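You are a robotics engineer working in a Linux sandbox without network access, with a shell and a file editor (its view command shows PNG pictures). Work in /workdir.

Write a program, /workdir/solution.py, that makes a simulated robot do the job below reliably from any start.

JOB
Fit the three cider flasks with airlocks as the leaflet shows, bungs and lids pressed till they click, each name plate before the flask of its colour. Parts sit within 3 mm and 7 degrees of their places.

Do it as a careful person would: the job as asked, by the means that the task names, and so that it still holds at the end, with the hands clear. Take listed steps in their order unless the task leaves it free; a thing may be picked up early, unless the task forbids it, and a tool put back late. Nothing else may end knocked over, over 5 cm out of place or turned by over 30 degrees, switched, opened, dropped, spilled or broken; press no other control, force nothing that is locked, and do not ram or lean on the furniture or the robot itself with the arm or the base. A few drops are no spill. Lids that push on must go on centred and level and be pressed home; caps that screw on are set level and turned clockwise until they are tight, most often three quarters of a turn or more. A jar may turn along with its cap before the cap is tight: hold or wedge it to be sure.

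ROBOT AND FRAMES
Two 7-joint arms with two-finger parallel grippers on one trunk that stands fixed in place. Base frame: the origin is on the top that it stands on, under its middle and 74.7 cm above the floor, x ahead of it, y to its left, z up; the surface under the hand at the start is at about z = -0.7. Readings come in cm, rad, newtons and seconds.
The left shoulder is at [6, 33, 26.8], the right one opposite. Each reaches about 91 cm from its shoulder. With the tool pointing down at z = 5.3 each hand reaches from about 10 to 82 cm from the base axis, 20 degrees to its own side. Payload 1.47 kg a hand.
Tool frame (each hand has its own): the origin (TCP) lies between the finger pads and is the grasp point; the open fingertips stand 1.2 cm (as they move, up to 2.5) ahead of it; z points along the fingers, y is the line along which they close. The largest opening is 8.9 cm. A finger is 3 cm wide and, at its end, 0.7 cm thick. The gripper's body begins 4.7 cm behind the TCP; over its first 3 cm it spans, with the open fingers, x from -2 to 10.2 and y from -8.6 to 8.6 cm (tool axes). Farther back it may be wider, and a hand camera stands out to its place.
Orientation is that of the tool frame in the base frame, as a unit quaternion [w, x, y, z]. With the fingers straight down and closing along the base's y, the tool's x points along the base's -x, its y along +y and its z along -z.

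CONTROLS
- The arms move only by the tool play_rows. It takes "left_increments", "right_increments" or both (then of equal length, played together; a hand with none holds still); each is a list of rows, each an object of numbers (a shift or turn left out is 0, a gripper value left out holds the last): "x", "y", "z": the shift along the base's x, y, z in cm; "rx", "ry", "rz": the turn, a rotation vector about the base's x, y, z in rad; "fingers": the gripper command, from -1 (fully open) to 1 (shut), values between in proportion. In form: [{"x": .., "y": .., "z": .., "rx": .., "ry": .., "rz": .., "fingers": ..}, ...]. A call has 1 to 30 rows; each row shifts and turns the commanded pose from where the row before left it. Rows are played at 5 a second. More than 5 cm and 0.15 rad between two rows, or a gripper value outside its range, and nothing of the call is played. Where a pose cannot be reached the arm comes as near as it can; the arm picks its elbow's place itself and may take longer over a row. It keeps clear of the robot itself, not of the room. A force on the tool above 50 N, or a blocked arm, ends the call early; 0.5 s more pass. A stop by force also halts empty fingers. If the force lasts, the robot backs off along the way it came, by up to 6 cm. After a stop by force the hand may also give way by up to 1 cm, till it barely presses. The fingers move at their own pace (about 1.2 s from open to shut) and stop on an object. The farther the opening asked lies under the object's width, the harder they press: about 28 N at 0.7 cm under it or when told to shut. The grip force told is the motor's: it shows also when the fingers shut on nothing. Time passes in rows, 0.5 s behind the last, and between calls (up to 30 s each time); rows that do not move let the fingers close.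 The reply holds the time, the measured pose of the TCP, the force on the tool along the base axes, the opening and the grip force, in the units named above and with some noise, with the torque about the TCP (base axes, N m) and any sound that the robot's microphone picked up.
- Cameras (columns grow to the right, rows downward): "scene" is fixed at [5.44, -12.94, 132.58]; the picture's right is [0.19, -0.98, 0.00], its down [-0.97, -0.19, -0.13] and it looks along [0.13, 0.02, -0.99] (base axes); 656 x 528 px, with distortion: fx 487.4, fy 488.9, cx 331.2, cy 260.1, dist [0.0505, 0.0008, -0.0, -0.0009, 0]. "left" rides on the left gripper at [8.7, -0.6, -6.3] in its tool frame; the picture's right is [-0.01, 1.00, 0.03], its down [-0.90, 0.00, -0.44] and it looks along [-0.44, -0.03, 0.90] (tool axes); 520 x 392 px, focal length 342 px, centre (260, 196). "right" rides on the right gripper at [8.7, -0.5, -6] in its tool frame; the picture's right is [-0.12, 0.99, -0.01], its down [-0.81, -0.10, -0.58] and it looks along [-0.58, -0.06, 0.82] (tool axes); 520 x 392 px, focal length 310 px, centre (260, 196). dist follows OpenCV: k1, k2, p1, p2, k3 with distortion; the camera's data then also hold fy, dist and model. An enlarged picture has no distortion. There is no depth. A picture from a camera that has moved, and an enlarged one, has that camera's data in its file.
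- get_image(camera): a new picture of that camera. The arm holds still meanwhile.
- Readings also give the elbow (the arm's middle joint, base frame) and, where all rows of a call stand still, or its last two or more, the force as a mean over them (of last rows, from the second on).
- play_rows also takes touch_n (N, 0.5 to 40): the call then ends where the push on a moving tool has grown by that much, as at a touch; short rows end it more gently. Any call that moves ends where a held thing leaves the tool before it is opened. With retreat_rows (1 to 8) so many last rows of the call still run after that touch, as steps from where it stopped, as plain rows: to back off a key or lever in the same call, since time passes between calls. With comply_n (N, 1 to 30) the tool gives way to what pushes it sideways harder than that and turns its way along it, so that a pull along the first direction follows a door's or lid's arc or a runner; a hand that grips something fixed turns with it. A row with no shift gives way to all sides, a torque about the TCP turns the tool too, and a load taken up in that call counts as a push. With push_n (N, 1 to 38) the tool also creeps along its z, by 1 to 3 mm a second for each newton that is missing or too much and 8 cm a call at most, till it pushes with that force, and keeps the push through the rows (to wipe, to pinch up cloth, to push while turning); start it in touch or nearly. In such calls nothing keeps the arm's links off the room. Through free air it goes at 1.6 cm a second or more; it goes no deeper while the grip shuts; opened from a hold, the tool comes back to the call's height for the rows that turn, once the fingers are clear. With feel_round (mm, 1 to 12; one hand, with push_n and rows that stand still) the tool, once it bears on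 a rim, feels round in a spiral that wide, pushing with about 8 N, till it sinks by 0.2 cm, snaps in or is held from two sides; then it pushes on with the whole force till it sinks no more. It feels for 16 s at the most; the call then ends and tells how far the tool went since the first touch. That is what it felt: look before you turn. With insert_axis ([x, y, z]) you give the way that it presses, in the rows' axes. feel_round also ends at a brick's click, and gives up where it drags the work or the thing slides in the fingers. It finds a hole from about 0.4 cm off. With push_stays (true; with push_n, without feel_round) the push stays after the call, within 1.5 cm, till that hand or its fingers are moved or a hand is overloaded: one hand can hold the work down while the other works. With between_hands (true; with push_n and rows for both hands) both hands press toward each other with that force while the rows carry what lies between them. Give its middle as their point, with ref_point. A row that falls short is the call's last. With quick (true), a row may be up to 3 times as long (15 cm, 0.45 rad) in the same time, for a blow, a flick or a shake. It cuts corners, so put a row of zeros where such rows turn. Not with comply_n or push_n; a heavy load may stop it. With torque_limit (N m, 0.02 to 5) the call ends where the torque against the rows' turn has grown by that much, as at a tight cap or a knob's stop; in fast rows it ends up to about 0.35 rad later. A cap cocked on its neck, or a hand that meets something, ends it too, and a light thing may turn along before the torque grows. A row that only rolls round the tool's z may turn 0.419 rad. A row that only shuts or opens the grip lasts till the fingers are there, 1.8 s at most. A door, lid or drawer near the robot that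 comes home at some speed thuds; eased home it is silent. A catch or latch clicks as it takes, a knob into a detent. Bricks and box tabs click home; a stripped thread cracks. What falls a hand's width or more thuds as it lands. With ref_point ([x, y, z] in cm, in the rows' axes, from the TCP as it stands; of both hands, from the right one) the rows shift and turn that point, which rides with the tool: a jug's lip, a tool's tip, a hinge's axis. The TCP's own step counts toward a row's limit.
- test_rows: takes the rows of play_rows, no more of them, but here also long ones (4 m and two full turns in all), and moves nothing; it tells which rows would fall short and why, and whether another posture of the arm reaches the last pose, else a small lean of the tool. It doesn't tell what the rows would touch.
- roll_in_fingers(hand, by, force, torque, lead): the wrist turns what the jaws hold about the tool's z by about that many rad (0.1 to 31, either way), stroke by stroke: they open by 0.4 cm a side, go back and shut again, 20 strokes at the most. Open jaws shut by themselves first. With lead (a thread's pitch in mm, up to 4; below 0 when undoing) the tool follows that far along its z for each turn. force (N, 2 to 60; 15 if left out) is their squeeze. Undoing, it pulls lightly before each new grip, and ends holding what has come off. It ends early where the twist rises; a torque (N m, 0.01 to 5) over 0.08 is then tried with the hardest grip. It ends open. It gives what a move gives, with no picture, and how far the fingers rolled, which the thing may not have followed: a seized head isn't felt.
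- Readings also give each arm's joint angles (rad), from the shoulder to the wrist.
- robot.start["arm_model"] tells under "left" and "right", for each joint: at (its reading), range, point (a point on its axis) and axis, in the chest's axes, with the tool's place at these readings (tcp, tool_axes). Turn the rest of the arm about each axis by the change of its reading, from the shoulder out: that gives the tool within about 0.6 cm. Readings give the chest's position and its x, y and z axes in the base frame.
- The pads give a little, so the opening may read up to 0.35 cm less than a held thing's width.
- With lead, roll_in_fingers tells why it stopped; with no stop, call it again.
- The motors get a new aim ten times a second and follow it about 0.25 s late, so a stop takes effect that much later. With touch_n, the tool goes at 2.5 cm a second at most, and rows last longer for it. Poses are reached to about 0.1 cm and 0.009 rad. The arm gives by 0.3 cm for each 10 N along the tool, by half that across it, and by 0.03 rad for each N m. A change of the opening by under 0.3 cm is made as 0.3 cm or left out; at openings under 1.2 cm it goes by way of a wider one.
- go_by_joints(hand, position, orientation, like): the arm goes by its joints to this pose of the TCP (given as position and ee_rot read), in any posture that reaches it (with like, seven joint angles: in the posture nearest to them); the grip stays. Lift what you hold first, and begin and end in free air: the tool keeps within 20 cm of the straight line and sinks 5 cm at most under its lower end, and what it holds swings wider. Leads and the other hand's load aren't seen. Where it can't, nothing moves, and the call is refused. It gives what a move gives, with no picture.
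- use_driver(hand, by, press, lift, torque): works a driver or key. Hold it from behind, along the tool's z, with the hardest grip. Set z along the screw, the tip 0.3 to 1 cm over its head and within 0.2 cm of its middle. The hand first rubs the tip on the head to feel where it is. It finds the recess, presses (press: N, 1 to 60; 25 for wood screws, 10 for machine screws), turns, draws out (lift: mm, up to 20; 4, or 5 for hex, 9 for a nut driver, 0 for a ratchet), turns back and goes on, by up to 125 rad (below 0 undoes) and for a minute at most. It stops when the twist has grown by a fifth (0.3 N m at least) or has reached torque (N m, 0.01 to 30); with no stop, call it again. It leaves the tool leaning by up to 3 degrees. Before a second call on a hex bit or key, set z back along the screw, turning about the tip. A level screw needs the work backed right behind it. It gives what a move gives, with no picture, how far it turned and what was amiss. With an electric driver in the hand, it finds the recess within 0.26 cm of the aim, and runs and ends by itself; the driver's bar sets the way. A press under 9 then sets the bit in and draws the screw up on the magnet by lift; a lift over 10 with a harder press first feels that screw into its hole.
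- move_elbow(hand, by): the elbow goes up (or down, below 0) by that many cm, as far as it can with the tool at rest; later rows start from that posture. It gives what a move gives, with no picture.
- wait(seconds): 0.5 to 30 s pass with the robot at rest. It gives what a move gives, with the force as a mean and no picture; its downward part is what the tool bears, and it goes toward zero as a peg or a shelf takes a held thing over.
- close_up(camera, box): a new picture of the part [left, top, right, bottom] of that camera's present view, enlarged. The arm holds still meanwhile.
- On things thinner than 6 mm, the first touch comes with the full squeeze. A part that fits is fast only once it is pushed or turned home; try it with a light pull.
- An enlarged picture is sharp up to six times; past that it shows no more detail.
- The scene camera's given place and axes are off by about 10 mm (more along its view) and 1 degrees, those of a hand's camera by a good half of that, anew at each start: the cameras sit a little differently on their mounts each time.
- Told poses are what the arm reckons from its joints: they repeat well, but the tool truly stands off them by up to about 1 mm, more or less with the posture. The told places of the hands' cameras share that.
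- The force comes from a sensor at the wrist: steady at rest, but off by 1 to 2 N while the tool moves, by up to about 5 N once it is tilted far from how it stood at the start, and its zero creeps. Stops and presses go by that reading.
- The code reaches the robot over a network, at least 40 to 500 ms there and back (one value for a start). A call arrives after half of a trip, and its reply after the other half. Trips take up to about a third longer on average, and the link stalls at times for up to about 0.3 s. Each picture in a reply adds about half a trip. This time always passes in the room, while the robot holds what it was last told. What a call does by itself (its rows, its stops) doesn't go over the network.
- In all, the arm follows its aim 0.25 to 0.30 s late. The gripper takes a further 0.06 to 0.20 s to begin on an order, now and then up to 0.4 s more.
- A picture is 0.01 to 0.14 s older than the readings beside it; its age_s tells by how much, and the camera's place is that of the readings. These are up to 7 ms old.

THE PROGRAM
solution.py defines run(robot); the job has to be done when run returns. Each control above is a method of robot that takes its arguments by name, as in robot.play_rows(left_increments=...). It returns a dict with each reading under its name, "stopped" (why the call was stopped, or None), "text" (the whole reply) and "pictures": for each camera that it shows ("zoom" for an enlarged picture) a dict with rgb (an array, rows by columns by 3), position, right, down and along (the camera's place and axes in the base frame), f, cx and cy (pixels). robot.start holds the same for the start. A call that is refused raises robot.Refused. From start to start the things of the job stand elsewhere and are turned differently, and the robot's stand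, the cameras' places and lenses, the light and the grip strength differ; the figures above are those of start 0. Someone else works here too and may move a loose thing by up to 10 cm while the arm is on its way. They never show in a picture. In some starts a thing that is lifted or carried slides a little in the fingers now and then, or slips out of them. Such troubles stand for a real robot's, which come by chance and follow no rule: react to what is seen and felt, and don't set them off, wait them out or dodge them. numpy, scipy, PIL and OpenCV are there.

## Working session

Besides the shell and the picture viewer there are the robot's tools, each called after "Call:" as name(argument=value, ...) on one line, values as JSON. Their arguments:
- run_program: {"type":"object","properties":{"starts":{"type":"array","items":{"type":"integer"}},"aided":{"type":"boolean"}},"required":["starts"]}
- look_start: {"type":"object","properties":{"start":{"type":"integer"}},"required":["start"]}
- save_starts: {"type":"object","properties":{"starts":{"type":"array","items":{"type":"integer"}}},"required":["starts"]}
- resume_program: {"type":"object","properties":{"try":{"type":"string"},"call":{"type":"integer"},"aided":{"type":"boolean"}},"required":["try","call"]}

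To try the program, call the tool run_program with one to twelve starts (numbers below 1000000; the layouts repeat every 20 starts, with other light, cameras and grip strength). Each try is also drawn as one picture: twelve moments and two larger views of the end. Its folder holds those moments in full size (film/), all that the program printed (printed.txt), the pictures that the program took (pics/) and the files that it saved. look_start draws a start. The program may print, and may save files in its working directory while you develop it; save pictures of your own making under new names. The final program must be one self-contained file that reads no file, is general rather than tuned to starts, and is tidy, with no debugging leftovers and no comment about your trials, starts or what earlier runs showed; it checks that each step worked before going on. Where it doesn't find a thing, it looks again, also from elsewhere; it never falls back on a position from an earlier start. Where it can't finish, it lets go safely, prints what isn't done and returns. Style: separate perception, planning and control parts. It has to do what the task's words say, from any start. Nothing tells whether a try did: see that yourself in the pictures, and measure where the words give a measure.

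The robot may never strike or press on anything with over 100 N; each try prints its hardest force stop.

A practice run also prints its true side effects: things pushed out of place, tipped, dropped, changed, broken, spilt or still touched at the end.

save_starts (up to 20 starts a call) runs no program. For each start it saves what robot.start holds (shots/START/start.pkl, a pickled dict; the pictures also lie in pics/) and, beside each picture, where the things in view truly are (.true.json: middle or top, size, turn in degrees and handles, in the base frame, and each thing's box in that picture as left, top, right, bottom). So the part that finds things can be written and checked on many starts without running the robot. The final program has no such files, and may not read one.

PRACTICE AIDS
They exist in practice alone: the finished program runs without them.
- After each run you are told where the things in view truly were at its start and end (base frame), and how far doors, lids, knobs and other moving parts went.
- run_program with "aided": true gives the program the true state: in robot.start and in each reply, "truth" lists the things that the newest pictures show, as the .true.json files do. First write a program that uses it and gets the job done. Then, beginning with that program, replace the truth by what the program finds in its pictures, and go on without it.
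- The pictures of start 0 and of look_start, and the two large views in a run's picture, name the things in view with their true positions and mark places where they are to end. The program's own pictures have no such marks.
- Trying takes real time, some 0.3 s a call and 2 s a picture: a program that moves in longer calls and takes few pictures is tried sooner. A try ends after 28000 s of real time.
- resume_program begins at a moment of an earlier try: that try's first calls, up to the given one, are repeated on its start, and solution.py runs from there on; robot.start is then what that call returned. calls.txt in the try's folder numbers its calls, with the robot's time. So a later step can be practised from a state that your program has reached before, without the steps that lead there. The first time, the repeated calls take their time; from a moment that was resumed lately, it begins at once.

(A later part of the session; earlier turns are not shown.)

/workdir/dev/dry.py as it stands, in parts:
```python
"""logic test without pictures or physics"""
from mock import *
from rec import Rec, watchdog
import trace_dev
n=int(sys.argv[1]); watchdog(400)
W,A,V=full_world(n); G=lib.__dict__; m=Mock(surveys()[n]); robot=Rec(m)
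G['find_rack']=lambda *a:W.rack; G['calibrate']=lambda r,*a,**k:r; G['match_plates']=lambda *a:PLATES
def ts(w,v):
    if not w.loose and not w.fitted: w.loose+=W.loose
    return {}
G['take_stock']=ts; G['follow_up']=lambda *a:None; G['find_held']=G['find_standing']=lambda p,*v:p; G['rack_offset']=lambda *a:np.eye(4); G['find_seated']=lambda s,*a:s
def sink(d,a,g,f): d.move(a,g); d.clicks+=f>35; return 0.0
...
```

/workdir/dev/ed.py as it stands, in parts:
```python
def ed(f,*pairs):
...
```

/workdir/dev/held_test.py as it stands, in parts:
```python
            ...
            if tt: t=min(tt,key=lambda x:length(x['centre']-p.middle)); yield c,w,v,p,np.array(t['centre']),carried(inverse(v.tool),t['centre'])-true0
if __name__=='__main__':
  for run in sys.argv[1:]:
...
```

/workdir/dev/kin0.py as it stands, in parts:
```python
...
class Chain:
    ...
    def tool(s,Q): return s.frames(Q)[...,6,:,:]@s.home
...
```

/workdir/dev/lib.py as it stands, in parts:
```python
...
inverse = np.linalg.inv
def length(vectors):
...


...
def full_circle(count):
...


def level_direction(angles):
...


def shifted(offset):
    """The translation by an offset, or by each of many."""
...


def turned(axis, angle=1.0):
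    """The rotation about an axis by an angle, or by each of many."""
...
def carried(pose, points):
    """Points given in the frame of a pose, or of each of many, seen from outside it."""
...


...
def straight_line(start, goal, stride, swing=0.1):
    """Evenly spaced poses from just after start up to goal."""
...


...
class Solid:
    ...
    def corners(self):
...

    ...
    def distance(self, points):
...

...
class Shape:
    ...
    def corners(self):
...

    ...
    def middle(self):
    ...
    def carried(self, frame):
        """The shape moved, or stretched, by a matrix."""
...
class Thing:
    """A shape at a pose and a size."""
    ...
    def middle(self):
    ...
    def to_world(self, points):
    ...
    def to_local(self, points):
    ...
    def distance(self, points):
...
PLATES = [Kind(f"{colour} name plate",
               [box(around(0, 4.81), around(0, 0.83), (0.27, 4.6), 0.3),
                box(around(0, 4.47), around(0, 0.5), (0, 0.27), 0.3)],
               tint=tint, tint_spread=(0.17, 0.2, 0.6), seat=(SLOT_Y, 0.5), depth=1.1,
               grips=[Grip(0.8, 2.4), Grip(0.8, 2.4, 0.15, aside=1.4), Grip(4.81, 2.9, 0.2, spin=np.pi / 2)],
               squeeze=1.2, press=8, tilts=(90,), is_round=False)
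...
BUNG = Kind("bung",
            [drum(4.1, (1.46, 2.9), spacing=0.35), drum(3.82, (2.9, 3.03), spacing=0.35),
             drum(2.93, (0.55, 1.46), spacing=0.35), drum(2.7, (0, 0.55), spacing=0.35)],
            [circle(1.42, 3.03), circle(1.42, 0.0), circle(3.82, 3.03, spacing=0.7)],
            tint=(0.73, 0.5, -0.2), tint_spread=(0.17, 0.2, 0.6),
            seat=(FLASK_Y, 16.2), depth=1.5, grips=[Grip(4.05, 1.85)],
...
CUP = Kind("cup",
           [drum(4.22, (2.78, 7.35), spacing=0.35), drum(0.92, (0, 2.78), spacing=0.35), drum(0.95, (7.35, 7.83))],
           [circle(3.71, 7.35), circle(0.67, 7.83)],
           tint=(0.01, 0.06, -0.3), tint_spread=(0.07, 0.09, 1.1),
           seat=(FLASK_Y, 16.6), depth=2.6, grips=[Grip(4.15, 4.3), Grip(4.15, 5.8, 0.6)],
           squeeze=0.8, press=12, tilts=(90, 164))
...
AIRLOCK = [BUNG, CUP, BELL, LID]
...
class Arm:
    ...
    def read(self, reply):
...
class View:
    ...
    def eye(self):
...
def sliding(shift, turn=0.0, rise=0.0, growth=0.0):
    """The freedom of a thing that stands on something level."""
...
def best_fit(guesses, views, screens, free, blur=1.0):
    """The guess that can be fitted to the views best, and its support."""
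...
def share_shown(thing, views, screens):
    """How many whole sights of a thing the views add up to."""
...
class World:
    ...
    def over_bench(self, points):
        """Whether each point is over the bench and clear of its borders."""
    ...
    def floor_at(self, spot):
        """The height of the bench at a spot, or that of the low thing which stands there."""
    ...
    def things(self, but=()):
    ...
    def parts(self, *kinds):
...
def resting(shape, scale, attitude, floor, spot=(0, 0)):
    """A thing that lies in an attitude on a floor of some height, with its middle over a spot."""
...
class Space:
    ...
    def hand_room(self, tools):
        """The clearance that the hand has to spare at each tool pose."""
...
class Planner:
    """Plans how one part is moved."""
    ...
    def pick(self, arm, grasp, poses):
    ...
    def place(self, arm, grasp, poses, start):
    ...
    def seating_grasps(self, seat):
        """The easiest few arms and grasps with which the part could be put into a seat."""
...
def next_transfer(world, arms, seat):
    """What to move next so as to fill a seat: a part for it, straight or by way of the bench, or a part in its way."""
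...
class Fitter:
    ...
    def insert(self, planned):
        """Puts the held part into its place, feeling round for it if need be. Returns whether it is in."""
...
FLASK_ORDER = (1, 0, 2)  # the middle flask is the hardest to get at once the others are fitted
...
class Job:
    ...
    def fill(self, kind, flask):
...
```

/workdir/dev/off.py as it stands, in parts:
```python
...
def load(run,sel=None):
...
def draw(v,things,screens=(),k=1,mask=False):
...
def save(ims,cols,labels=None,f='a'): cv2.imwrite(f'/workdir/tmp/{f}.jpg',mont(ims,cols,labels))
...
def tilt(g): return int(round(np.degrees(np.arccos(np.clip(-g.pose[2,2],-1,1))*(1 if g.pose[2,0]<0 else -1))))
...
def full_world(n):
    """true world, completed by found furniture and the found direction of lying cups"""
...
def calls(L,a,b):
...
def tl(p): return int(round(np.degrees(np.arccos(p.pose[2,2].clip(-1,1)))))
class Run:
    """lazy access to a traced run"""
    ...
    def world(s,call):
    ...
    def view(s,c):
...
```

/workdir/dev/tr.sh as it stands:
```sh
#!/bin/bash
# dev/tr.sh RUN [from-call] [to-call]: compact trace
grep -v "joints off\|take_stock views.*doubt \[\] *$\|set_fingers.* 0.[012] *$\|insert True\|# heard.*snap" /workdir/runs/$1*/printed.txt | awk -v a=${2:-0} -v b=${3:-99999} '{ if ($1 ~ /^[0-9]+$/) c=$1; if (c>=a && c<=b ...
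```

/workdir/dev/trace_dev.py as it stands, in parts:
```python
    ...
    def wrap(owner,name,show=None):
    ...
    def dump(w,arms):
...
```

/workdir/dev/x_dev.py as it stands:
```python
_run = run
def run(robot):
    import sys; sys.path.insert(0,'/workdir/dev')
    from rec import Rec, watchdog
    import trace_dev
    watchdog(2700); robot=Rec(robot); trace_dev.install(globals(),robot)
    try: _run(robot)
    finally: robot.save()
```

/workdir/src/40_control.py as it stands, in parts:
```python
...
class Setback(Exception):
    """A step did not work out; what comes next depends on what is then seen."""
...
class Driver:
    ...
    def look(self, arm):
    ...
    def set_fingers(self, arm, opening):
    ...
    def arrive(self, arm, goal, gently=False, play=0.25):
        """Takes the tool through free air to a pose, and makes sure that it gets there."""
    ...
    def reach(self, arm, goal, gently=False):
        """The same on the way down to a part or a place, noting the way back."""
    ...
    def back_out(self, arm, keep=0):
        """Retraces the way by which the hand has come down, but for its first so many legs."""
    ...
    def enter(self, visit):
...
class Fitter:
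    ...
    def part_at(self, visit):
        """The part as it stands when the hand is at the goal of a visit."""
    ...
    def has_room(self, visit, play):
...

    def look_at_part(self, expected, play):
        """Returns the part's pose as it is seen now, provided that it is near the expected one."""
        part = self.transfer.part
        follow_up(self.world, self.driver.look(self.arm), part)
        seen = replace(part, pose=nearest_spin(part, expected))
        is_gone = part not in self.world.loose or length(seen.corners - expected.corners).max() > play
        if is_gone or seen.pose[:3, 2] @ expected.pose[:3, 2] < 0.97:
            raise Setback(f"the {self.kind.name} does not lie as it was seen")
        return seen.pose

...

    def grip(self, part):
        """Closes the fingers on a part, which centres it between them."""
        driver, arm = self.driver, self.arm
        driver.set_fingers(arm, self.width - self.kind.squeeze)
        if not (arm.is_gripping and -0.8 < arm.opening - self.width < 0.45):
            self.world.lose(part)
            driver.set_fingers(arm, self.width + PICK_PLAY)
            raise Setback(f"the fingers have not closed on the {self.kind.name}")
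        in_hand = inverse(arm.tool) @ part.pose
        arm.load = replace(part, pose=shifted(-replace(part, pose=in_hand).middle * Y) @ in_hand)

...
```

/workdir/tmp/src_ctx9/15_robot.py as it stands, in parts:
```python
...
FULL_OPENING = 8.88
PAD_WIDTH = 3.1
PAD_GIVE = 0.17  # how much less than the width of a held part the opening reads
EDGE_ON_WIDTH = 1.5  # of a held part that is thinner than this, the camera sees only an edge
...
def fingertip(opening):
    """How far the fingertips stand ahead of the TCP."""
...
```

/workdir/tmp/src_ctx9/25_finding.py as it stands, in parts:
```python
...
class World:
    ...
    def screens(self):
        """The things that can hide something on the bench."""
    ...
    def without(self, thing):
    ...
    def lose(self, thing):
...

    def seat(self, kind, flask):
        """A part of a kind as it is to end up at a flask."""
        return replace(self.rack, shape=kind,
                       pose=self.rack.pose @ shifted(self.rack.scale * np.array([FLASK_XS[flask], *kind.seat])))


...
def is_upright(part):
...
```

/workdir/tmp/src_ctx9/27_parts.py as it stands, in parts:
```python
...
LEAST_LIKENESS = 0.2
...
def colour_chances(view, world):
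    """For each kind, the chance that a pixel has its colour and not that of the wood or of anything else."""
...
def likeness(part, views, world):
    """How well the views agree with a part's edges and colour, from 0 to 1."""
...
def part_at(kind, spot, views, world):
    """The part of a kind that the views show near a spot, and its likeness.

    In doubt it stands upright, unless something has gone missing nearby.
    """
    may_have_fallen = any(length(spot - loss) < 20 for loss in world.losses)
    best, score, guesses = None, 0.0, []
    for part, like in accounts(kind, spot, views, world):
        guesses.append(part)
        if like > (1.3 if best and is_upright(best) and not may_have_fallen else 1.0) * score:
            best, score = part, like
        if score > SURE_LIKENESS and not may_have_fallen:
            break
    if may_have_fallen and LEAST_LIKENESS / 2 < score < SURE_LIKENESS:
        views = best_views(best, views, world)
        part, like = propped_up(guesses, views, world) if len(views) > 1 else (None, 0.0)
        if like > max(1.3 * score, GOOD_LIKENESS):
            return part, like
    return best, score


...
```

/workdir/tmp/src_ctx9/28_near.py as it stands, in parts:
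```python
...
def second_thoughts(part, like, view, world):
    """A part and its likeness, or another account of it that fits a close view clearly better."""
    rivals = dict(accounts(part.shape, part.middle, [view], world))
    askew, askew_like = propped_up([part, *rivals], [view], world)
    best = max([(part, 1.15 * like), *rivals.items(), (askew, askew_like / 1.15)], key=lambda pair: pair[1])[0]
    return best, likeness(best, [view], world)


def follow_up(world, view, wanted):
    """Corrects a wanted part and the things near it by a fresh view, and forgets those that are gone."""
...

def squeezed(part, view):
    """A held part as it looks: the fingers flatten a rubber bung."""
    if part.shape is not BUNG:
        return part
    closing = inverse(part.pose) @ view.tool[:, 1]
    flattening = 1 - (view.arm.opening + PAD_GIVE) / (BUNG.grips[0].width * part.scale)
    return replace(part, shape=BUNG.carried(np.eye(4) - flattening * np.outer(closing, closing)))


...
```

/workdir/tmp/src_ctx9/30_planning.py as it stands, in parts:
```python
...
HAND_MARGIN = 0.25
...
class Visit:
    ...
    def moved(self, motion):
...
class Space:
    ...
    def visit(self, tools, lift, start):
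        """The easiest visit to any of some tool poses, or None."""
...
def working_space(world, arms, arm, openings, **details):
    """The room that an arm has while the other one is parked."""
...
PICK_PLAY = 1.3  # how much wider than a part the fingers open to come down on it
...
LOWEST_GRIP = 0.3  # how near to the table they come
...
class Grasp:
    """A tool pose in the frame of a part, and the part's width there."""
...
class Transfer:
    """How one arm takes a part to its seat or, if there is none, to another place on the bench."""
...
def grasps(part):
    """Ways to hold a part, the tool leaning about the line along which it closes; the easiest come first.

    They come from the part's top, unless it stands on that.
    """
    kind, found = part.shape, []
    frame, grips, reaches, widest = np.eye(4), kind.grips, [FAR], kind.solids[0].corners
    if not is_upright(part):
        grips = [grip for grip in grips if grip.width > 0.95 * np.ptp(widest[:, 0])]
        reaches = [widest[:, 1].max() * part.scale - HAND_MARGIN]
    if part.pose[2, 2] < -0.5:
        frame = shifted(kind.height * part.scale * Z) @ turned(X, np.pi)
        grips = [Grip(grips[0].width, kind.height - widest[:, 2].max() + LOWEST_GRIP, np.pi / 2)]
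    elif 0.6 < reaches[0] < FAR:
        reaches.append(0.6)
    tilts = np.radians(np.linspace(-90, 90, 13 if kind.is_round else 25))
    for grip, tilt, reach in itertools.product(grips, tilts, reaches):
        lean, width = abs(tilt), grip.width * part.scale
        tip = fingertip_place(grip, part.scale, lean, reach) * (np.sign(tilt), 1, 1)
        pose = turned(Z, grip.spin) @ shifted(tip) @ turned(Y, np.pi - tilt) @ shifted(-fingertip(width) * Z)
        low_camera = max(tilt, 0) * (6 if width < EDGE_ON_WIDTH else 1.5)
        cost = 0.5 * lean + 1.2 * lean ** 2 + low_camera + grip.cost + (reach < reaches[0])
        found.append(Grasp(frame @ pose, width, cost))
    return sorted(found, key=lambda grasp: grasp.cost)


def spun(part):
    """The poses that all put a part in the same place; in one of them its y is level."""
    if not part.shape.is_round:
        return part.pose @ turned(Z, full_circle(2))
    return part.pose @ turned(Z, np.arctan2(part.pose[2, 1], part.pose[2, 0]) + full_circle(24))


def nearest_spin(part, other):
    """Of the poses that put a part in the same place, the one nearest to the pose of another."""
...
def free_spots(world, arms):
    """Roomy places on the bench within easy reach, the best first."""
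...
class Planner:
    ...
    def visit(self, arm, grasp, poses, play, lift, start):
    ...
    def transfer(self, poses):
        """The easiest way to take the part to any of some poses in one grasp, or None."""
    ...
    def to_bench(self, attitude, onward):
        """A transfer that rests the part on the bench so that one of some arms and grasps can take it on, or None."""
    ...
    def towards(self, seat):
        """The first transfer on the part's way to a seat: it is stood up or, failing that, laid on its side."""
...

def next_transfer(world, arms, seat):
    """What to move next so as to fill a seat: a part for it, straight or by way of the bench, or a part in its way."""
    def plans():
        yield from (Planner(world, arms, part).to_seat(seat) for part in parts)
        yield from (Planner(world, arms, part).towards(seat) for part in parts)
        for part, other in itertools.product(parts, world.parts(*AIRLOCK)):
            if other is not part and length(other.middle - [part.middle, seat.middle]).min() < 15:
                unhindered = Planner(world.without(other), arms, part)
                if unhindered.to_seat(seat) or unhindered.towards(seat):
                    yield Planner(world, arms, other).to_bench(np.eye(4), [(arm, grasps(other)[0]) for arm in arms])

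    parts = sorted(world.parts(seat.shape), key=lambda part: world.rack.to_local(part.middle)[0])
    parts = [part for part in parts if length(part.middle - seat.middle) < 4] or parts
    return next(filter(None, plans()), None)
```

```bash
cd /workdir; grep -c "thud" runs/01[689]*/printed.txt runs/02[2-9]*/printed.txt; dev/tr.sh 025_start106 250 270; cd tmp; cat > t1.py <<'E'
import sys; sys.path.insert(0,'/workdir/dev')
from off import *
R=Run('025_start106'); R2=Run('025_start107')
calls(R.L,259,266)
cs=[c for c in R.logs if 262<c<270]; print(cs)
w=R.world(269); ims=[draw(R.view(c),w.parts(CUP)) for c in cs]
w=R2.world(71); ims+=[draw(R2.view(c),w.parts(*PLATES) if c>60 else []) for c in (36,70)]
save(ims,2)
E
python t1.py
```

```text
runs/016_start100/printed.txt:1
runs/018_start100/printed.txt:2
runs/019_start98/printed.txt:0
runs/022_start102/printed.txt:1
runs/023_start103/printed.txt:0
runs/023_start115/printed.txt:0
runs/024_start101/printed.txt:0
runs/024_start110/printed.txt:0
runs/024_start112/printed.txt:2
runs/025_start104/printed.txt:0
runs/025_start106/printed.txt:1
runs/025_start107/printed.txt:0
 250 503 ==== left cup@[18.1 -16.45 3.37]/0 w3.9 tilt 30->30 seat True
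 254 510 follow_up cup@[18.07 -16.38 3.37]/0 err[-0.13 -0.08 -0.03]/0 s1.00 l0.64
 256 514 follow_up cup@[18.07 -16.34 3.37]/0 err[-0.13 -0.04 -0.03]/0 s1.00 l0.69
 259 520 set_fingers 3.09 -> 3.84 16.5 
 # heard 263 thud
Setback: the cup has left the fingers.
 267 536 look_at [28.02 -25.04 1.7] 
 269 540 look_at [28.02 -25.04 1.7] 
 269 540 ==== None 
 269 540 ==== None 
 269 540 ==== right bell@[32.48 26.92 1.38]/0 w2.3 tilt 0->0 seat True
259 play l 2 [0 0 0] {} t 520.0 [18.03, -15.97, 6.54] F [1.5, -1.2, 0.5] w 3.84 16.5  
260 play l 1 [-0.11  0.02  0.92] {} t 521.0 [17.89, -15.95, 7.47] F [1.3, -1.3, 0.4] w 3.84 16.7  
261 play l 3 [-1.03  4.06  7.48] {} t 522.4 [16.9, -11.82, 14.83] F [1.9, -1.4, 0.1] w 3.84 17.1  
262 play l 8 [-0.03 -0.06 23.72] {} t 524.8 [16.91, -11.99, 38.64] F [1.3, -1.4, -0.1] w 3.84 16.4  
263 go_b l 0 [0 0 0] {} t 526.7 [27.83, -24.74, 42.88] F [3.1, -1.7, -4.5] w 3.12 0.1 stopped (left hand): the held thing left the tool; the commanded pose is now the measured  thud
264 go_b l 0 [0 0 0] {} t 529.5 [57.14, 38.4, 52.98] F [0.2, 0.1, 0.9] w 3.12 0.0  
265 go_b l 0 [0 0 0] {} t 532.4 [12.3, 69.04, 61.11] F [-0.1, 0.6, 1.0] w 3.12 0.0  
266 go_b r 0 [0 0 0] {} t 536.3 [32.06, -29.97, 38.51] F [0.2, 0.5, 0.1] w 4.48 0.0  
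[267, 269]
```

View /workdir/tmp/a.jpg

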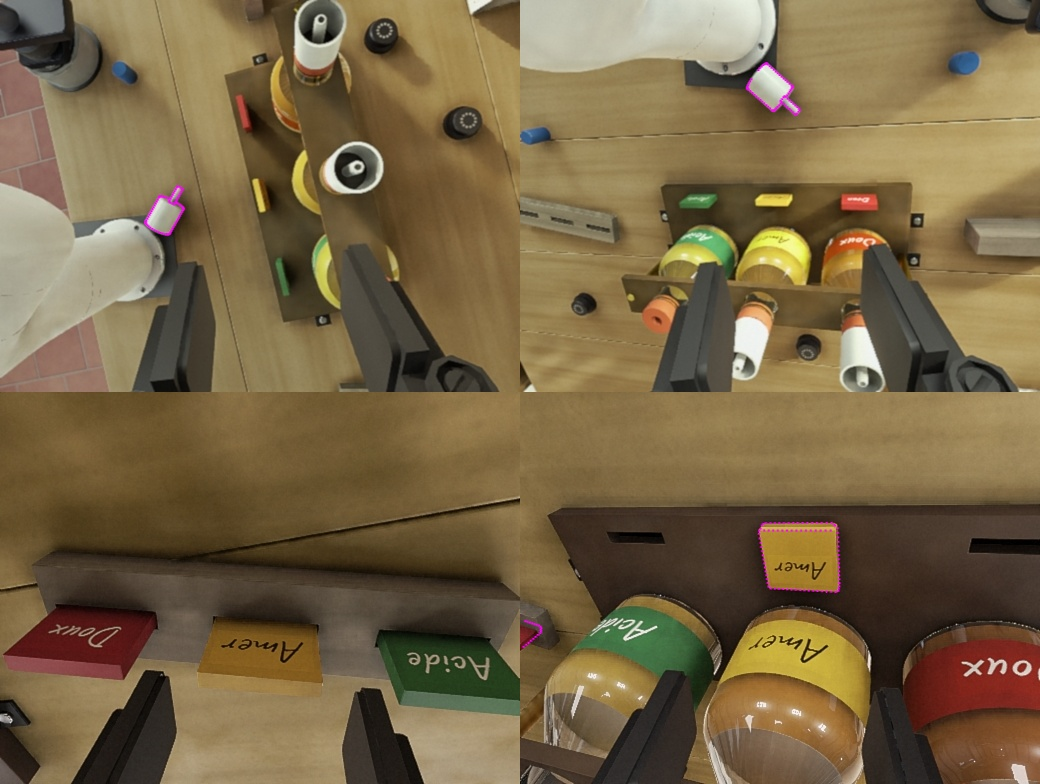

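```bash
cd /workdir; cat dev/par.sh; cat dev/plan_test.py; cat > dev/drop_test.py <<'E'
"""share of dropped parts for which there is a plan"""
from off import *
def samples(n,count=10):
    w,A,V=full_world(n); arms=list(A.values()); rng=np.random.default_rng(n); s=w.rack.scale
    for a in arms: a.posture=a.parking
    for k in range(count):
        W=replace(w,loose=list(w.loose),fitted={}); step=k%5; flask=rng.integers(3); kind=PLATES[flask] if step==0 else AIRLOCK[step-1]
        for st in range(step+1):
            for f in FLASK_ORDER:
                if st==step and f==flask: break
                kk=PLATES[f] if st==0 else AIRLOCK[st-1]; W.loose.remove(W.parts(kk)[0]); W.fitted[kk,f]=W.seat(kk,f)
        src=W.parts(kind)[0]; seat=W.seat(kind,flask)
        for p in W.parts(kind): W.loose.remove(p)
        if not Planner(W,arms,src).seating_grasps(seat): continue
        def pts(p): return p.to_world(np.vstack([kind.corners,0.5*kind.corners+0.5*kind.middle,kind.middle]))
        def free(p): return min(t.distance(pts(p)).min() for t in W.things())>-0.06 and W.over_bench(p.middle)
        for _ in range(200):
            spot=src.middle+(seat.middle-src.middle)*rng.uniform(0,1)+rng.normal(size=3)*10
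            att=turned(Z,rng.uniform(0,6.28))@turned(X,-np.radians(rng.choice([0,*kind.tilts,kind.tilts[0]] if kind.is_round and kind is not CUP else [90])))
            floor=W.floor_at(spot); p=resting(kind,s,att,floor,spot)
            if free(p) and floor<W.table+2 and all(abs(W.floor_at(c)-floor)<.2 for c in pts(p)[::7]): break
        how='free'
        if rng.uniform()<.5:
            d=level_direction(rng.uniform(0,6.28))*.2
            for _ in range(120):
                q=replace(p,pose=shifted(d)@p.pose)
                if not free(q) or abs(W.floor_at(q.middle)-floor)>.2: how='touch'; break
                p=q
        W.loose.append(p); yield k,W,arms,p,seat,how
if __name__=='__main__':
  for n in map(int,sys.argv[1:]):
    for k,W,arms,p,seat,how in samples(n):
        t=time.time(); out=[]; near=min(W.things([p]),key=lambda t:t.distance(p.corners).min())
        for _ in range(5):
            tr=next_transfer(W,arms,seat)
            if not tr: out.append('NONE'); break
            out.append(f'{tr.pick.arm.side[0]}{tilt(tr.grasp)}')
            if tr.seat: break
            W.loose.remove(tr.part); W.loose.append(replace(tr.part,pose=tr.place.goal@inverse(tr.grasp.pose)))
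        else: out.append('LOOP')
        print(n,k,p.shape.name,tl(p),how,W.rack.to_local(p.middle).round(1),near.shape.name,'%.1f'%near.distance(p.corners).min(),out,'%.0fs'%(time.time()-t),flush=True)
E
cd tmp; time timeout 560 ../dev/par.sh drop_test.py > drop.txt; wc -l drop.txt; grep "NONE\|LOOP\|Error" drop.txt
```

```text
#!/bin/bash
# dev/par.sh script : runs the script on layouts 0-9 and 10-19 in parallel
export OMP_NUM_THREADS=1 OPENBLAS_NUM_THREADS=1
timeout 560 python "$@" 0 1 2 3 4 5 6 7 8 9 > /workdir/tmp/p1.txt 2>&1 &
timeout 560 python "$@" 10 11 12 13 14 15 16 17 18 19 > /workdir/tmp/p2.txt 2>&1; wait; cat /workdir/tmp/p1.txt /workdir/tmp/p2.txt
from off import *
for n in map(int,sys.argv[1:]):
    w,A,V=full_world(n); arms=list(A.values()); out=[]; t0=time.time()
    for kinds in (PLATES,[BUNG]*3,[CUP]*3,[BELL]*3,[LID]*3):
        for i in (1,0,2):
            k=kinds[i]; s=w.seat(k,i); o=''
            for _ in range(3):
                T=next_transfer(w,arms,s) if w.parts(k) else None
                o+='--' if not T else f"{'B'*(T.part.shape is not k)}{T.pick.arm.side[0]}{tilt(T.grasp)}{'' if k.is_round else 'ef'[int(T.grasp.width<2)]}"
                if not T: break
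                T.pick.arm.posture=T.place.entry_posture; b=arms[T.pick.arm is arms[0]]; b.posture=b.parking
                if T.seat: w.loose.remove(T.part); w.fitted[k,i]=s; break
                T.part.pose=T.place.goal@inverse(T.grasp.pose); o+='>'
            out.append(o)
        out.append('|')
    print(n,' '.join(out),'%.0fs'%(time.time()-t0),flush=True)
2 drop.txt
real	0m0.031s
user	0m0.025s
sys	0m0.009s
```

```bash
cd /workdir/dev; time ./par.sh drop_test.py > ../tmp/drop.txt; wc -l ../tmp/drop.txt; grep "NONE\|LOOP\|Error" ../tmp/drop.txt
```

```text
198 ../tmp/drop.txt
1 5 red name plate 90 free [ 35.2 -15.2   0.4] foot of an arm 3.1 ['NONE'] 1s
2 3 bell 180 touch [ 9.5 -5.5  3.4] rack 0.0 ['NONE'] 1s
2 4 lid 107 free [37.6 42.6  2.3] wall 5.0 ['NONE'] 1s
2 6 bung 180 touch [-10.6  -4.6   3.1] red name plate -0.0 ['NONE'] 1s
2 8 bell 90 touch [-39.1  -5.8   1.2] airlock rest -0.1 ['NONE'] 1s
2 9 lid 0 free [-4.3 -4.7  2.8] rack 0.0 ['NONE'] 1s
3 3 bell 90 touch [-24.4 -27.8   1.2] foot of the mast 0.0 ['NONE'] 1s
3 4 lid 107 touch [-20.8  10.1   2.3] rack -0.0 ['NONE'] 1s
5 9 lid 107 touch [-41.    4.4   2.3] airlock rest 0.0 ['NONE'] 0s
7 0 green name plate 90 touch [47.7 -5.4  0.4] slotted block 0.0 ['NONE'] 1s
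7 6 bung 180 touch [-23.8  43.3   1.5] leaflet 0.0 ['NONE'] 0s
8 0 green name plate 90 touch [ 10.  -28.8   0.4] foot of the mast 0.0 ['NONE'] 0s
8 3 bell 0 touch [11.4  9.3  1.8] rack 0.0 ['NONE'] 1s
8 4 lid 107 touch [  7.8 -28.    2.3] foot of the mast 0.0 ['NONE'] 1s
8 8 bell 90 touch [-13.1  10.2   1.2] rack 0.0 ['NONE'] 3s
9 8 bell 180 touch [-32.7 -11.8   1.8] foot of the mast 0.1 ['NONE'] 1s
9 9 lid 107 free [19.8 21.4  2.3] rack 11.5 ['NONE'] 1s
10 5 green name plate 90 touch [27.7  5.6  0.4] foot of the mast -0.0 ['NONE'] 0s
11 5 red name plate 90 touch [ 25.9 -17.7   0.4] slotted block 0.1 ['NONE'] 1s
12 0 yellow name plate 90 free [  1.6 -12.8   0.4] rack 0.8 ['NONE'] 0s
12 6 bung 90 touch [-23.2   2.1   2. ] rack -0.0 ['NONE'] 2s
12 8 bell 90 touch [  2.5 -10.6   1.2] rack -0.0 ['NONE'] 2s
13 6 bung 180 touch [ -9.  -10.8   1.5] rack 0.0 ['NONE'] 1s
14 3 bell 180 touch [-3.1 -2.7  3.4] rack -0.0 ['NONE'] 10s
14 5 red name plate 90 free [44.6 36.   0.4] wall 10.0 ['NONE'] 0s
15 5 yellow name plate 90 free [-8.2 -4.6  2. ] rack 0.0 ['NONE'] 18s
16 7 cup 90 touch [-28.  -35.1   2.1] foot of the mast 1.6 ['NONE'] 1s
17 5 red name plate 90 free [-10.4 -12.1   0.4] rack 0.6 ['NONE'] 1s
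18 0 green name plate 90 free [31.7 -0.9  0.4] slotted block 0.1 ['NONE'] 1s
18 3 bell 0 touch [ -2.1 -32.7   1.8] foot of an arm 0.1 ['NONE'] 1s
19 5 red name plate 90 free [24.1 -4.3  0.4] rack 0.0 ['NONE'] 3s
19 8 bell 90 touch [-9.3 -3.5  2.8] rack -0.1 ['NONE'] 1s
real	5m23.378s
user	9m22.677s
sys	0m17.690s
```

```bash
cd /workdir; cat dev/near_test.py; cat > tmp/t2.py <<'E'
import sys; sys.path.insert(0,'/workdir/dev')
from off import *
rows=[]
for d in sorted(glob.glob('/workdir/runs/02[2-9]_*')):
    txt=open(d+'/printed.txt').read(); prev=-9
    for m in re.finditer(r'^ *(\d+) +\d+ follow_up (.*?)@\[(.*?)\]/(\d+)( err\[(.*?)\]/(\d+))? share (\S+) like (\S+)',txt,re.M):
        c=int(m[1]); rows.append((float(m[9]),d[-12:],c,m[2],'2nd' if c-prev==2 else '1st',m[4],m[6],m[7])); prev=c
for r in sorted(rows)[:26]: print(*r)
print(len(rows)); 
for r in rows:
    if r[7] and abs(int(r[5])-int(r[7]))>3: print('tilt',*r)
E
python tmp/t2.py
```

```text
"""re-runs follow_up on the logged close looks"""
from off import *
for run in sys.argv[1:]:
    R=Run(run); key=None; pu=lib.propped_up; last=[0]
    def spy(*a): r=pu(*a); last[0]=r[1]; return r
    lib.propped_up=spy
    for c,kind,spot,t in R.lines('follow_up'):
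        k=max([k for k in R.L['worlds'] if k<=c],default=None)
        if k is None: continue
        if k!=key: key=k; w=R.world(c); p=min(w.parts(kind),key=lambda p:length(p.middle-spot)); print(); print(c,kind.name[:6],end=' ')
        if p not in w.loose: continue
        v=R.view(c); old=replace(p); last[0]=0; t0=time.time(); follow_up(w,v,p); d=length(replace(p,pose=nearest_spin(p,old)).corners-old.corners).max()
        print(f'| t{tl(p)} z{p.middle[2]-old.middle[2]:+.1f} d{d:.2f} l{likeness(p,[v],w):.2f} free{last[0]:.2f} lost{len(w.losses)} {time.time()-t0:.0f}s',end=' ')
    lib.propped_up=pu
0.0 023_start103 370 bung 2nd 0 7.98 0.6  0.07 0
0.0 025_start106 112 bung 2nd 0 -9.01 -4.65  0.02 0
0.16 023_start115 35 yellow name plate 2nd 0  0.05 -0.07  0.03 0
0.28 025_start104 397 lid 2nd 0  0.02  0.01 -0.05 0
0.3 023_start103 118 yellow name plate 2nd 0  0.01  0.2  -0.47 15
0.32 025_start107 36 yellow name plate 2nd 20  0.07 -0.12  0.17 0
0.33 025_start104 420 lid 2nd 0  0.1   0.   -0.05 0
0.35 023_start115 573 lid 2nd 0 0.03 0.15 0.06 0
0.35 024_start110 75 yellow name plate 2nd 0 -0.03 -0.11  0.06 0
0.35 025_start104 374 lid 2nd 0  0.11 -0.14 -0.05 0
0.38 023_start103 37 yellow name plate 2nd 0 0.04 0.3  0.03 0
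0.38 023_start115 117 green name plate 2nd 0 0.02 0.   0.03 0
0.38 023_start115 596 lid 2nd 0 0.11 0.07 0.06 0
0.38 023_start115 620 lid 2nd 0  0.15 -0.12  0.06 0
0.38 025_start106 150 bung 1st 0 -0.12 -0.11  0.02 0
0.38 025_start106 179 bung 1st 0 -0.14 -0.05  0.02 0
0.39 024_start112 315 bung 2nd 90 -0.04  0.03  0.09 90
0.4 025_start104 289 bell 2nd 180  0.1  -0.01 -0.04 0
0.4 025_start106 152 bung 2nd 0 -0.19 -0.1   0.02 0
0.4 025_start106 181 bung 2nd 0 -0.18 -0.04  0.02 0
0.41 023_start115 571 lid 1st 0 -0.01  0.1   0.06 0
0.41 024_start110 73 yellow name plate 1st 0  0.01 -0.12  0.06 0
0.41 024_start110 100 red name plate 2nd 0 -0.03 -0.04  0.06 0
0.41 024_start112 313 bung 1st 90 -0.1   0.04  0.09 90
0.41 025_start104 69 red name plate 2nd 0 -0.11  0.06 -0.02 0
0.41 025_start107 42 yellow name plate 1st 20  0.02 -0.09  0.17 0
292
tilt 0.48 023_start103 116 yellow name plate 1st 0 -0.04 -0.08 -0.47 15
tilt 0.3 023_start103 118 yellow name plate 2nd 0  0.01  0.2  -0.47 15
tilt 0.57 023_start103 199 yellow name plate 1st 0 -0.18 -0.63 -0.57 20
tilt 0.53 023_start103 201 yellow name plate 2nd 0 -0.18 -0.55 -0.57 20
tilt 0.56 023_start115 194 green name plate 1st 0  0.01 -0.03 -0.47 14
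tilt 0.49 023_start115 196 green name plate 2nd 0 -0.07  0.15 -0.47 14
tilt 0.55 023_start115 273 green name plate 1st 0  0.1   0.   -0.47 14
tilt 0.56 023_start115 275 green name plate 2nd 0 -0.18  0.48 -0.47 14
tilt 0.4 025_start104 289 bell 2nd 180  0.1  -0.01 -0.04 0
tilt 0.32 025_start107 36 yellow name plate 2nd 20  0.07 -0.12  0.17 0
tilt 0.41 025_start107 42 yellow name plate 1st 20  0.02 -0.09  0.17 0
tilt 0.42 025_start107 44 yellow name plate 2nd 20  0.17 -0.1   0.17 0
tilt 0.49 025_start107 77 red name plate 2nd 7 -0.12 -0.12  0.17 0
```

```bash
cd /workdir; cat > tmp/e.py <<'E'
import sys; sys.path.insert(0,'/workdir/dev')
from ed import ed
ed('25_finding.py','''    def seat(self, kind, flask):''','''    def has_loss_near(self, spot):
        return any(length(spot - loss) < 20 for loss in self.losses)

    def seat(self, kind, flask):''')
ed('27_parts.py','''    may_have_fallen = any(length(spot - loss) < 20 for loss in world.losses)
''','''    may_have_fallen = world.has_loss_near(spot)
''')
ed('28_near.py','''    best = max([(part, 1.15 * like), *rivals.items(), (askew, askew_like / 1.15)], key=lambda pair: pair[1])[0]
''','''    doubt = 1.5 if is_upright(part) and not world.has_loss_near(part.middle) else 1.15
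    best = max([(part, 1.15 * like), *rivals.items(), (askew, askew_like / doubt)], key=lambda pair: pair[1])[0]
''',
'''def squeezed(part, view):''','''def has_stayed(part, view, world):
    """Whether a part is, for all that a view shows, where it was seen a moment ago."""
    if share_shown(part, [view], world.screens()) < 0.25:
        return True
    colour_chances(view, world)
    seen, _ = best_fit([part], [view], world.screens(), sliding(0.3))
    return length(seen.middle - part.middle) < 0.6 and likeness(seen, [view], world) > LEAST_LIKENESS / 2


def squeezed(part, view):''',
'''(BUNG.grips[0].width * part.scale)''','''np.ptp(part.corners @ view.tool[:3, 1])''')
ed('15_robot.py','PAD_GIVE = 0.17','PAD_GIVE = 0.19')
ed('40_control.py',
('    def look_at_part(','    def grip(self'),
'''    def look_at_part(self, expected):
        """Returns the part's pose as it is seen now, provided that it is near the expected one."""
        part = self.transfer.part
        follow_up(self.world, self.driver.look(self.arm), part)
        seen = replace(part, pose=nearest_spin(part, expected))
        is_gone = part not in self.world.loose or length(seen.corners - expected.corners).max() > 1.2
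        if is_gone or seen.pose[:3, 2] @ expected.pose[:3, 2] < 0.97:
            raise Setback(f"the {self.kind.name} does not lie as it was seen")
        return seen.pose

    def take(self):
        """Comes down on the part, with a last look just before the fingers pass it, and grips it."""
        driver, arm, part = self.driver, self.arm, self.transfer.part
        driver.back_out(arm)
        driver.set_fingers(arm, self.width + PICK_PLAY)
        driver.enter(self.origin)
        planned = self.part_at(self.origin)
        pose = self.look_at_part(planned)
        self.origin = self.origin.moved(pose @ inverse(planned.pose))
        if not self.has_room(self.origin, PICK_PLAY):
            raise Setback(f"the fingers have no room beside the {self.kind.name}")
        poses = np.array(straight_line(self.origin.look, self.origin.above, 0.5))
        driver.reach(arm, poses[part.distance(carried(poses, fingertip(arm.opening) * Z)) > 0.8][-1], gently=True)
        if not has_stayed(part, driver.look(arm), self.world):
            self.world.lose(part)
            raise Setback(f"the {self.kind.name} has been moved")
        driver.arrive(arm, self.origin.above, gently=True)
        driver.reach(arm, self.origin.goal, gently=True)
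        self.world.loose.remove(part)
        self.grip(replace(part, pose=pose))

''')
ed('30_planning.py','''def spun(part):''','''def closings(part):
    """A part's widths, each with the frames about its widest solid whose y runs across it there, more or less level."""
    kind = part.shape
    frame = part.pose @ shifted(part.scale * kind.solids[0].frame[:3, 3])
    ends = part.pose @ shifted(part.scale * kind.middle) @ turned(X, [-np.pi / 2, np.pi / 2])
    spins = [full_circle(24)] if kind.is_round else [full_circle(2), full_circle(2) + np.pi / 2]
    for frames in [frame @ turned(Z, spin) for spin in spins] + [ends]:
        width = np.ptp(part.corners @ frames[0, :3, 1])
        frames = frames[np.abs(frames[:, 2, 1]) < 0.45]
        if len(frames) and width + PICK_PLAY < FULL_OPENING:
            yield width, frames


def pinches(part, bite):
    """A part's widths, each with many tool poses in which the pads reach over it by at least some bite."""
    solid, floor = part.shape.solids[0], part.corners[:, 2].min() + LOWEST_GRIP
    core = np.mgrid[-1:1:5j, -1:1:5j, -1:1:5j].reshape(3, -1).T * solid.half * (Z if solid.is_round else 1)
    core = np.unique(part.to_world(carried(solid.frame, core)), axis=0)
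    offsets = [(x, 0, z) for x in (0, -0.6, 0.6, -1.2, 1.2, -2.6, 2.6) for z in (1.0, 0.4, -0.6, -1.5)]
    for width, frames in closings(part):
        tips = (frames[:, None, None] @ turned(Y, full_circle(24))[:, None] @ shifted(offsets)).reshape(-1, 4, 4)
        tips = tips[tips[:, 2, 2] < -0.2]
        lowest = tips[:, 2, 3] - np.abs(tips[:, 2, :2]) @ (PAD_WIDTH / 2, (width + PICK_PLAY) / 2 + 0.7)
        tips = tips @ shifted(np.outer(np.maximum(floor - lowest, 0) / tips[:, 2, 2], Z))
        x, _, z = carried(inverse(tips), core).T
        tips = tips[np.minimum(PAD_WIDTH / 2 - np.abs(x), -z).max(axis=0) > bite]
        yield width, np.random.default_rng(0).permutation(tips)[:800] @ shifted(-fingertip(width) * Z)


def spun(part):''',
'''        reaches = [widest[:, 1].max() * part.scale - HAND_MARGIN]''','''        reaches = [widest[:, 1].max() * part.scale - LOWEST_GRIP]''',
'''def next_transfer(world, arms, seat):''','''XXXX    def into_the_open(self):
        """A transfer that takes the part out of a tight place by whatever can be got hold of, or None."""
        part = self.part
        rested = resting(part.shape, part.scale, part.pose, 0.0)
        for bite, arm in itertools.product((0.9, 0.3), self.arms):
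            for width, tools in pinches(part, bite):
                space = working_space(self.world, self.arms, arm, (width, width + PICK_PLAY), ignore=[part])
                pick = space.visit(tools, 0.8, arm.posture)
                for spot in free_spots(self.world.without(part), self.arms) if pick else ():
                    grasp = Grasp(inverse(part.pose) @ pick.goal, width, 0.0)
                    poses = shifted(spot) @ turned(Z, full_circle(12)) @ rested.pose
                    if place := self.place(arm, grasp, poses, pick.entry_posture):
                        return Transfer(part, grasp, pick, place)
        return None


def next_transfer(world, arms, seat):''',
'\n\nXXXX','\n',
'''                    yield Planner(world, arms, other).to_bench(np.eye(4), [(arm, grasps(other)[0]) for arm in arms])
''','''                    yield Planner(world, arms, other).to_bench(np.eye(4), [(arm, grasps(other)[0]) for arm in arms])
        yield from (Planner(world, arms, part).into_the_open() for part in parts)
''',
'''        yield from (Planner(world, arms, part).towards(seat) for part in parts)
''','''        yield from (Planner(world, arms, part).towards(seat) for part in parts)
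''')
E
python tmp/e.py; python dev/build.py; cd dev; grep NONE ../tmp/drop.txt | awk '{print $1","$2}' > ../tmp/bad.txt
python - <<'E'
import sys; sys.path.insert(0,'/workdir/dev')
from ed import ed
ed('/workdir/dev/drop_test.py',"        t=time.time(); out=[];","        if os.environ.get('BAD') and f'{n},{k}' not in open('/workdir/tmp/bad.txt').read().split(): continue\n        t=time.time(); out=[];","from off import *","from off import *\nimport os")
E
time BAD=1 ./par.sh drop_test.py
```

```text
2415 lines
1 5 red name plate 90 free [ 35.2 -15.2   0.4] foot of an arm 3.1 ['l-90', 'l-52', 'l0'] 3s
2 3 bell 180 touch [ 9.5 -5.5  3.4] rack 0.0 ['NONE'] 2s
2 4 lid 107 free [37.6 42.6  2.3] wall 5.0 ['r-135', 'l45'] 3s
2 6 bung 180 touch [-10.6  -4.6   3.1] red name plate -0.0 ['NONE'] 2s
2 8 bell 90 touch [-39.1  -5.8   1.2] airlock rest -0.1 ['l-90', 'r-75'] 3s
2 9 lid 0 free [-4.3 -4.7  2.8] rack 0.0 ['NONE'] 2s
3 3 bell 90 touch [-24.4 -27.8   1.2] foot of the mast 0.0 ['NONE'] 1s
3 4 lid 107 touch [-20.8  10.1   2.3] rack -0.0 ['l-120', 'l-75'] 3s
5 9 lid 107 touch [-41.    4.4   2.3] airlock rest 0.0 ['l150', 'r30'] 2s
7 0 green name plate 90 touch [47.7 -5.4  0.4] slotted block 0.0 ['r-90', 'r-67', 'r0'] 6s
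7 6 bung 180 touch [-23.8  43.3   1.5] leaflet 0.0 ['NONE'] 1s
8 0 green name plate 90 touch [ 10.  -28.8   0.4] foot of the mast 0.0 ['l-90', 'l-52', 'r0'] 2s
8 3 bell 0 touch [11.4  9.3  1.8] rack 0.0 ['l15', 'l0'] 3s
8 4 lid 107 touch [  7.8 -28.    2.3] foot of the mast 0.0 ['l120', 'r-90'] 2s
8 8 bell 90 touch [-13.1  10.2   1.2] rack 0.0 ['NONE'] 3s
9 8 bell 180 touch [-32.7 -11.8   1.8] foot of the mast 0.1 ['NONE'] 1s
9 9 lid 107 free [19.8 21.4  2.3] rack 11.5 ['r-105', 'r-90'] 2s
10 5 green name plate 90 touch [27.7  5.6  0.4] foot of the mast -0.0 ['NONE'] 0s
11 5 red name plate 90 touch [ 25.9 -17.7   0.4] slotted block 0.1 ['r105', 'l-52', 'l-38'] 7s
12 0 yellow name plate 90 free [  1.6 -12.8   0.4] rack 0.8 ['NONE'] 1s
12 6 bung 90 touch [-23.2   2.1   2. ] rack -0.0 ['l-105', 'r-75'] 2s
12 8 bell 90 touch [  2.5 -10.6   1.2] rack -0.0 ['NONE'] 2s
13 6 bung 180 touch [ -9.  -10.8   1.5] rack 0.0 ['NONE'] 1s
14 3 bell 180 touch [-3.1 -2.7  3.4] rack -0.0 ['l-165', 'r-150', 'r-75'] 21s
14 5 red name plate 90 free [44.6 36.   0.4] wall 10.0 ['r-135', 'r-67', 'r0'] 3s
15 5 yellow name plate 90 free [-8.2 -4.6  2. ] rack 0.0 ['l-90', 'l-52', 'l-38'] 27s
16 7 cup 90 touch [-28.  -35.1   2.1] foot of the mast 1.6 ['l-150', 'r-90'] 4s
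17 5 red name plate 90 free [-10.4 -12.1   0.4] rack 0.6 ['l-90', 'r-52', 'l0'] 3s
18 0 green name plate 90 free [31.7 -0.9  0.4] slotted block 0.1 ['r-90', 'r75', 'r-52', 'r0'] 9s
18 3 bell 0 touch [ -2.1 -32.7   1.8] foot of an arm 0.1 ['NONE'] 1s
19 5 red name plate 90 free [24.1 -4.3  0.4] rack 0.0 ['r90', 'r-52', 'l0'] 6s
19 8 bell 90 touch [-9.3 -3.5  2.8] rack -0.1 ['NONE'] 2s
real	2m11.370s
user	3m25.502s
sys	0m6.280s
```

```bash
cd /workdir; cat > tmp/t3.py <<'E'
import sys; sys.path.insert(0,'/workdir/dev')
from drop_test import *
for n,ks in {8:[8],12:[0,8],13:[6],19:[8],2:[3,6,9],3:[3],9:[8],10:[5]}.items():
    for k,W,arms,p,seat,how in samples(n):
        if k not in ks: continue
        o=[]
        for arm in arms:
            for width,tools in pinches(p,0.3):
                sp=working_space(W,arms,arm,(width,width+PICK_PLAY),ignore=[p]); r=sp.hand_room(tools) if len(tools) else np.array([-9])
                o.append(f'{arm.side[0]} w{width:.1f} n{len(tools)} ok{(r>0).sum()} max{r.max():.2f}')
        print(n,k,p.shape.name,tl(p),'axis %.1f mast %.1f'%(min(length((p.middle-a.shoulder)[:2]) for a in arms),length(p.middle[:2])),o)
for run,c,kind,f in (('025_start106',269,CUP,2),('025_start107',71,PLATES[1],1)):
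    R=Run(run); W=R.world(c); arms=R.arms(c); tr=next_transfer(W,arms,W.seat(kind,f)); print(run,tr and (tr.pick.arm.side,tr.grasp.width,tr.pick.goal[:3,2],tr.grasp.pose[:3,3]))
E
python tmp/t3.py
```

```text
8 8 bell 90 axis 42.2 mast 44.5 ['l w2.4 n180 ok0 max-1.09', 'l w3.4 n92 ok1 max0.22', 'r w2.4 n180 ok0 max-1.09', 'r w3.4 n92 ok1 max0.22']
12 0 yellow name plate 90 axis 13.7 mast 35.1 ['l w4.5 n56 ok4 max0.34', 'l w4.3 n68 ok4 max0.42', 'r w4.5 n56 ok2 max0.34', 'r w4.3 n68 ok4 max0.42']
12 8 bell 90 axis 15.8 mast 36.7 ['l w2.3 n180 ok0 max-0.84', 'l w3.4 n92 ok0 max-0.92', 'r w2.3 n180 ok0 max-0.84', 'r w3.4 n92 ok0 max-0.92']
13 6 bung 180 axis 13.0 mast 37.0 ['l w4.3 n800 ok0 max-0.45', 'r w4.3 n800 ok0 max-0.45']
19 8 bell 90 axis 21.9 mast 33.9 ['l w2.5 n208 ok0 max-0.90', 'l w3.6 n100 ok0 max-0.76', 'r w2.5 n208 ok0 max-0.90', 'r w3.6 n100 ok0 max-0.76']
2 3 bell 180 axis 14.8 mast 43.4 ['l w2.4 n800 ok1 max0.03', 'r w2.4 n800 ok1 max0.03']
2 6 bung 180 axis 19.5 mast 27.0 ['l w4.0 n800 ok0 max-0.18', 'r w4.0 n800 ok0 max-0.18']
2 9 lid 0 axis 15.8 mast 31.8 ['l w4.7 n800 ok0 max-0.29', 'r w4.7 n800 ok0 max-0.16']
3 3 bell 90 axis 26.3 mast 7.3 ['l w2.4 n180 ok0 max-0.08', 'l w3.4 n100 ok0 max-0.07', 'r w2.4 n180 ok0 max-0.08', 'r w3.4 n100 ok0 max-0.07']
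9 8 bell 180 axis 31.5 mast 7.0 ['l w2.7 n800 ok6 max0.57', 'r w2.7 n800 ok6 max0.57']
10 5 green name plate 90 axis 32.4 mast 8.0 ['l w4.5 n52 ok0 max-1.14', 'l w4.3 n68 ok0 max-1.07', 'r w4.5 n52 ok0 max-1.58', 'r w4.3 n68 ok0 max-1.07']
025_start106 ('left', np.float64(3.9574762760006394), array([-0.15, -0.21, -0.97]), array([ 0.  , -1.25,  1.72]))
025_start107 ('left', np.float64(4.45970722598544), array([ 0.  ,  0.01, -1.  ]), array([-0.  , -2.27,  1.06]))
```

```bash
cd /workdir; cat dev/prep.py; ls dev; grep -l resumed dev/*.py; cat dev/build.py
```

```text
"""python dev/prep.py RUN CALL: prepares a resume"""
import sys,glob,pickle
L=pickle.load(open(glob.glob(f'/workdir/runs/{sys.argv[1]}*')[0]+'/log.pkl','rb')); c=int(sys.argv[2]); W=L['worlds'] or {}; k=max([k for k in W if k<=c],default=None)
pickle.dump(dict(start=L['start'],call=c,world=W.get(k)),open('/workdir/tmp/resume.pkl','wb')); print('world from call',k)
__pycache__
ba.py
build.py
dims.py
drop_test.py
dry.py
dry2.py
ed.py
find_test.py
flip_test.py
furn_test.py
gbj.py
held_test.py
ims.py
kin0.py
lay.py
lib.py
mock.py
mont.py
near_test.py
off.py
par.sh
plan_test.py
plan_test2.py
prep.py
rec.py
selfdata.py
show.py
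tr.sh
trace_dev.py
why.py
x_calib.py
x_dev.py
x_mech.py
x_self.py
x_survey.py
x_toss.py
dev/rec.py
import glob,sys
src=''.join(open(f).read() for f in sorted(glob.glob('/workdir/src/*.py'))).rstrip()+'\n'
open('/workdir/dev/lib.py','w').write(src)
if len(sys.argv)>1:
    extra=''.join('\n\n'+open(f).read() for f in sys.argv[1:] if f!='final')
    open('/workdir/solution.py','w').write(src+extra)
compile(src,'lib','exec'); print(src.count('\n'),'lines')
```

```bash
cd /workdir; cat > dev/prep.py <<'E'
"""python dev/prep.py RUN CALL [N]: prepares a resume with the logged world; it stops after N more parts are fitted"""
import sys,glob,pickle
L=pickle.load(open(glob.glob(f'/workdir/runs/{sys.argv[1]}*')[0]+'/log.pkl','rb')); c=int(sys.argv[2]); W=L['worlds'] or {}; k=max([k for k in W if k<=c],default=None)
pickle.dump(dict(start=L['start'],call=c,world=W.get(k),more=int((sys.argv+[99])[3])),open('/workdir/tmp/resume.pkl','wb')); print('world from call',k)
E
cat >> dev/trace_dev.py <<'E'
    wrap(G,'has_stayed',lambda r,p,v,w:f'{r}')
    if robot.resumed and robot.resumed['world']:
        D=robot.resumed['world']; SH={s.name:s for s in [G['RACK']]+G['FURNITURE']+G['KINDS']}; mk=lambda t:Thing(SH[t[0]],t[1],t[2])
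        def survey(s):
            w=s.world; w.rack=mk(D['rack']); w.loose=[mk(t) for t in D['loose']]
            w.fixtures=[Thing(G['ARM_FOOT'],G['shifted'](a.shoulder*(1,1,0))) for a in s.arms]+[Thing(G['MAST_FOOT'],np.eye(4)),Thing(G['WALL'],w.rack.pose)]
            for n,i in D['fitted']: w.fitted[SH[n],i]=w.seat(SH[n],i)
            for a in s.arms: a.mount_error=D['mount'][a.side]; a.parking=G['parking'](w,a)
            return G['PLATES']
        G['Scout'].survey=survey; fill=G['Job'].fill
        G['Job'].fill=lambda j,*a:fill(j,*a) if len(j.world.fitted)<len(D['fitted'])+robot.resumed['more'] else None
E
sed -i 's/grep -v "joints off/grep -v "has_stayed True\\|joints off/' dev/tr.sh
sed -i "s/G\['follow_up'\]=lambda \*a:None;/G['follow_up']=lambda *a:None; G['has_stayed']=lambda *a:True;/" dev/dry.py
python dev/build.py dev/x_dev.py; cd tmp; timeout 500 python ../dev/dry.py 2 | tail -2; cd ..; python dev/prep.py 025_start106 269 1
```

```text
2415 lines
All three flasks are fitted.
456 23.032890796661377
world from call 269
```

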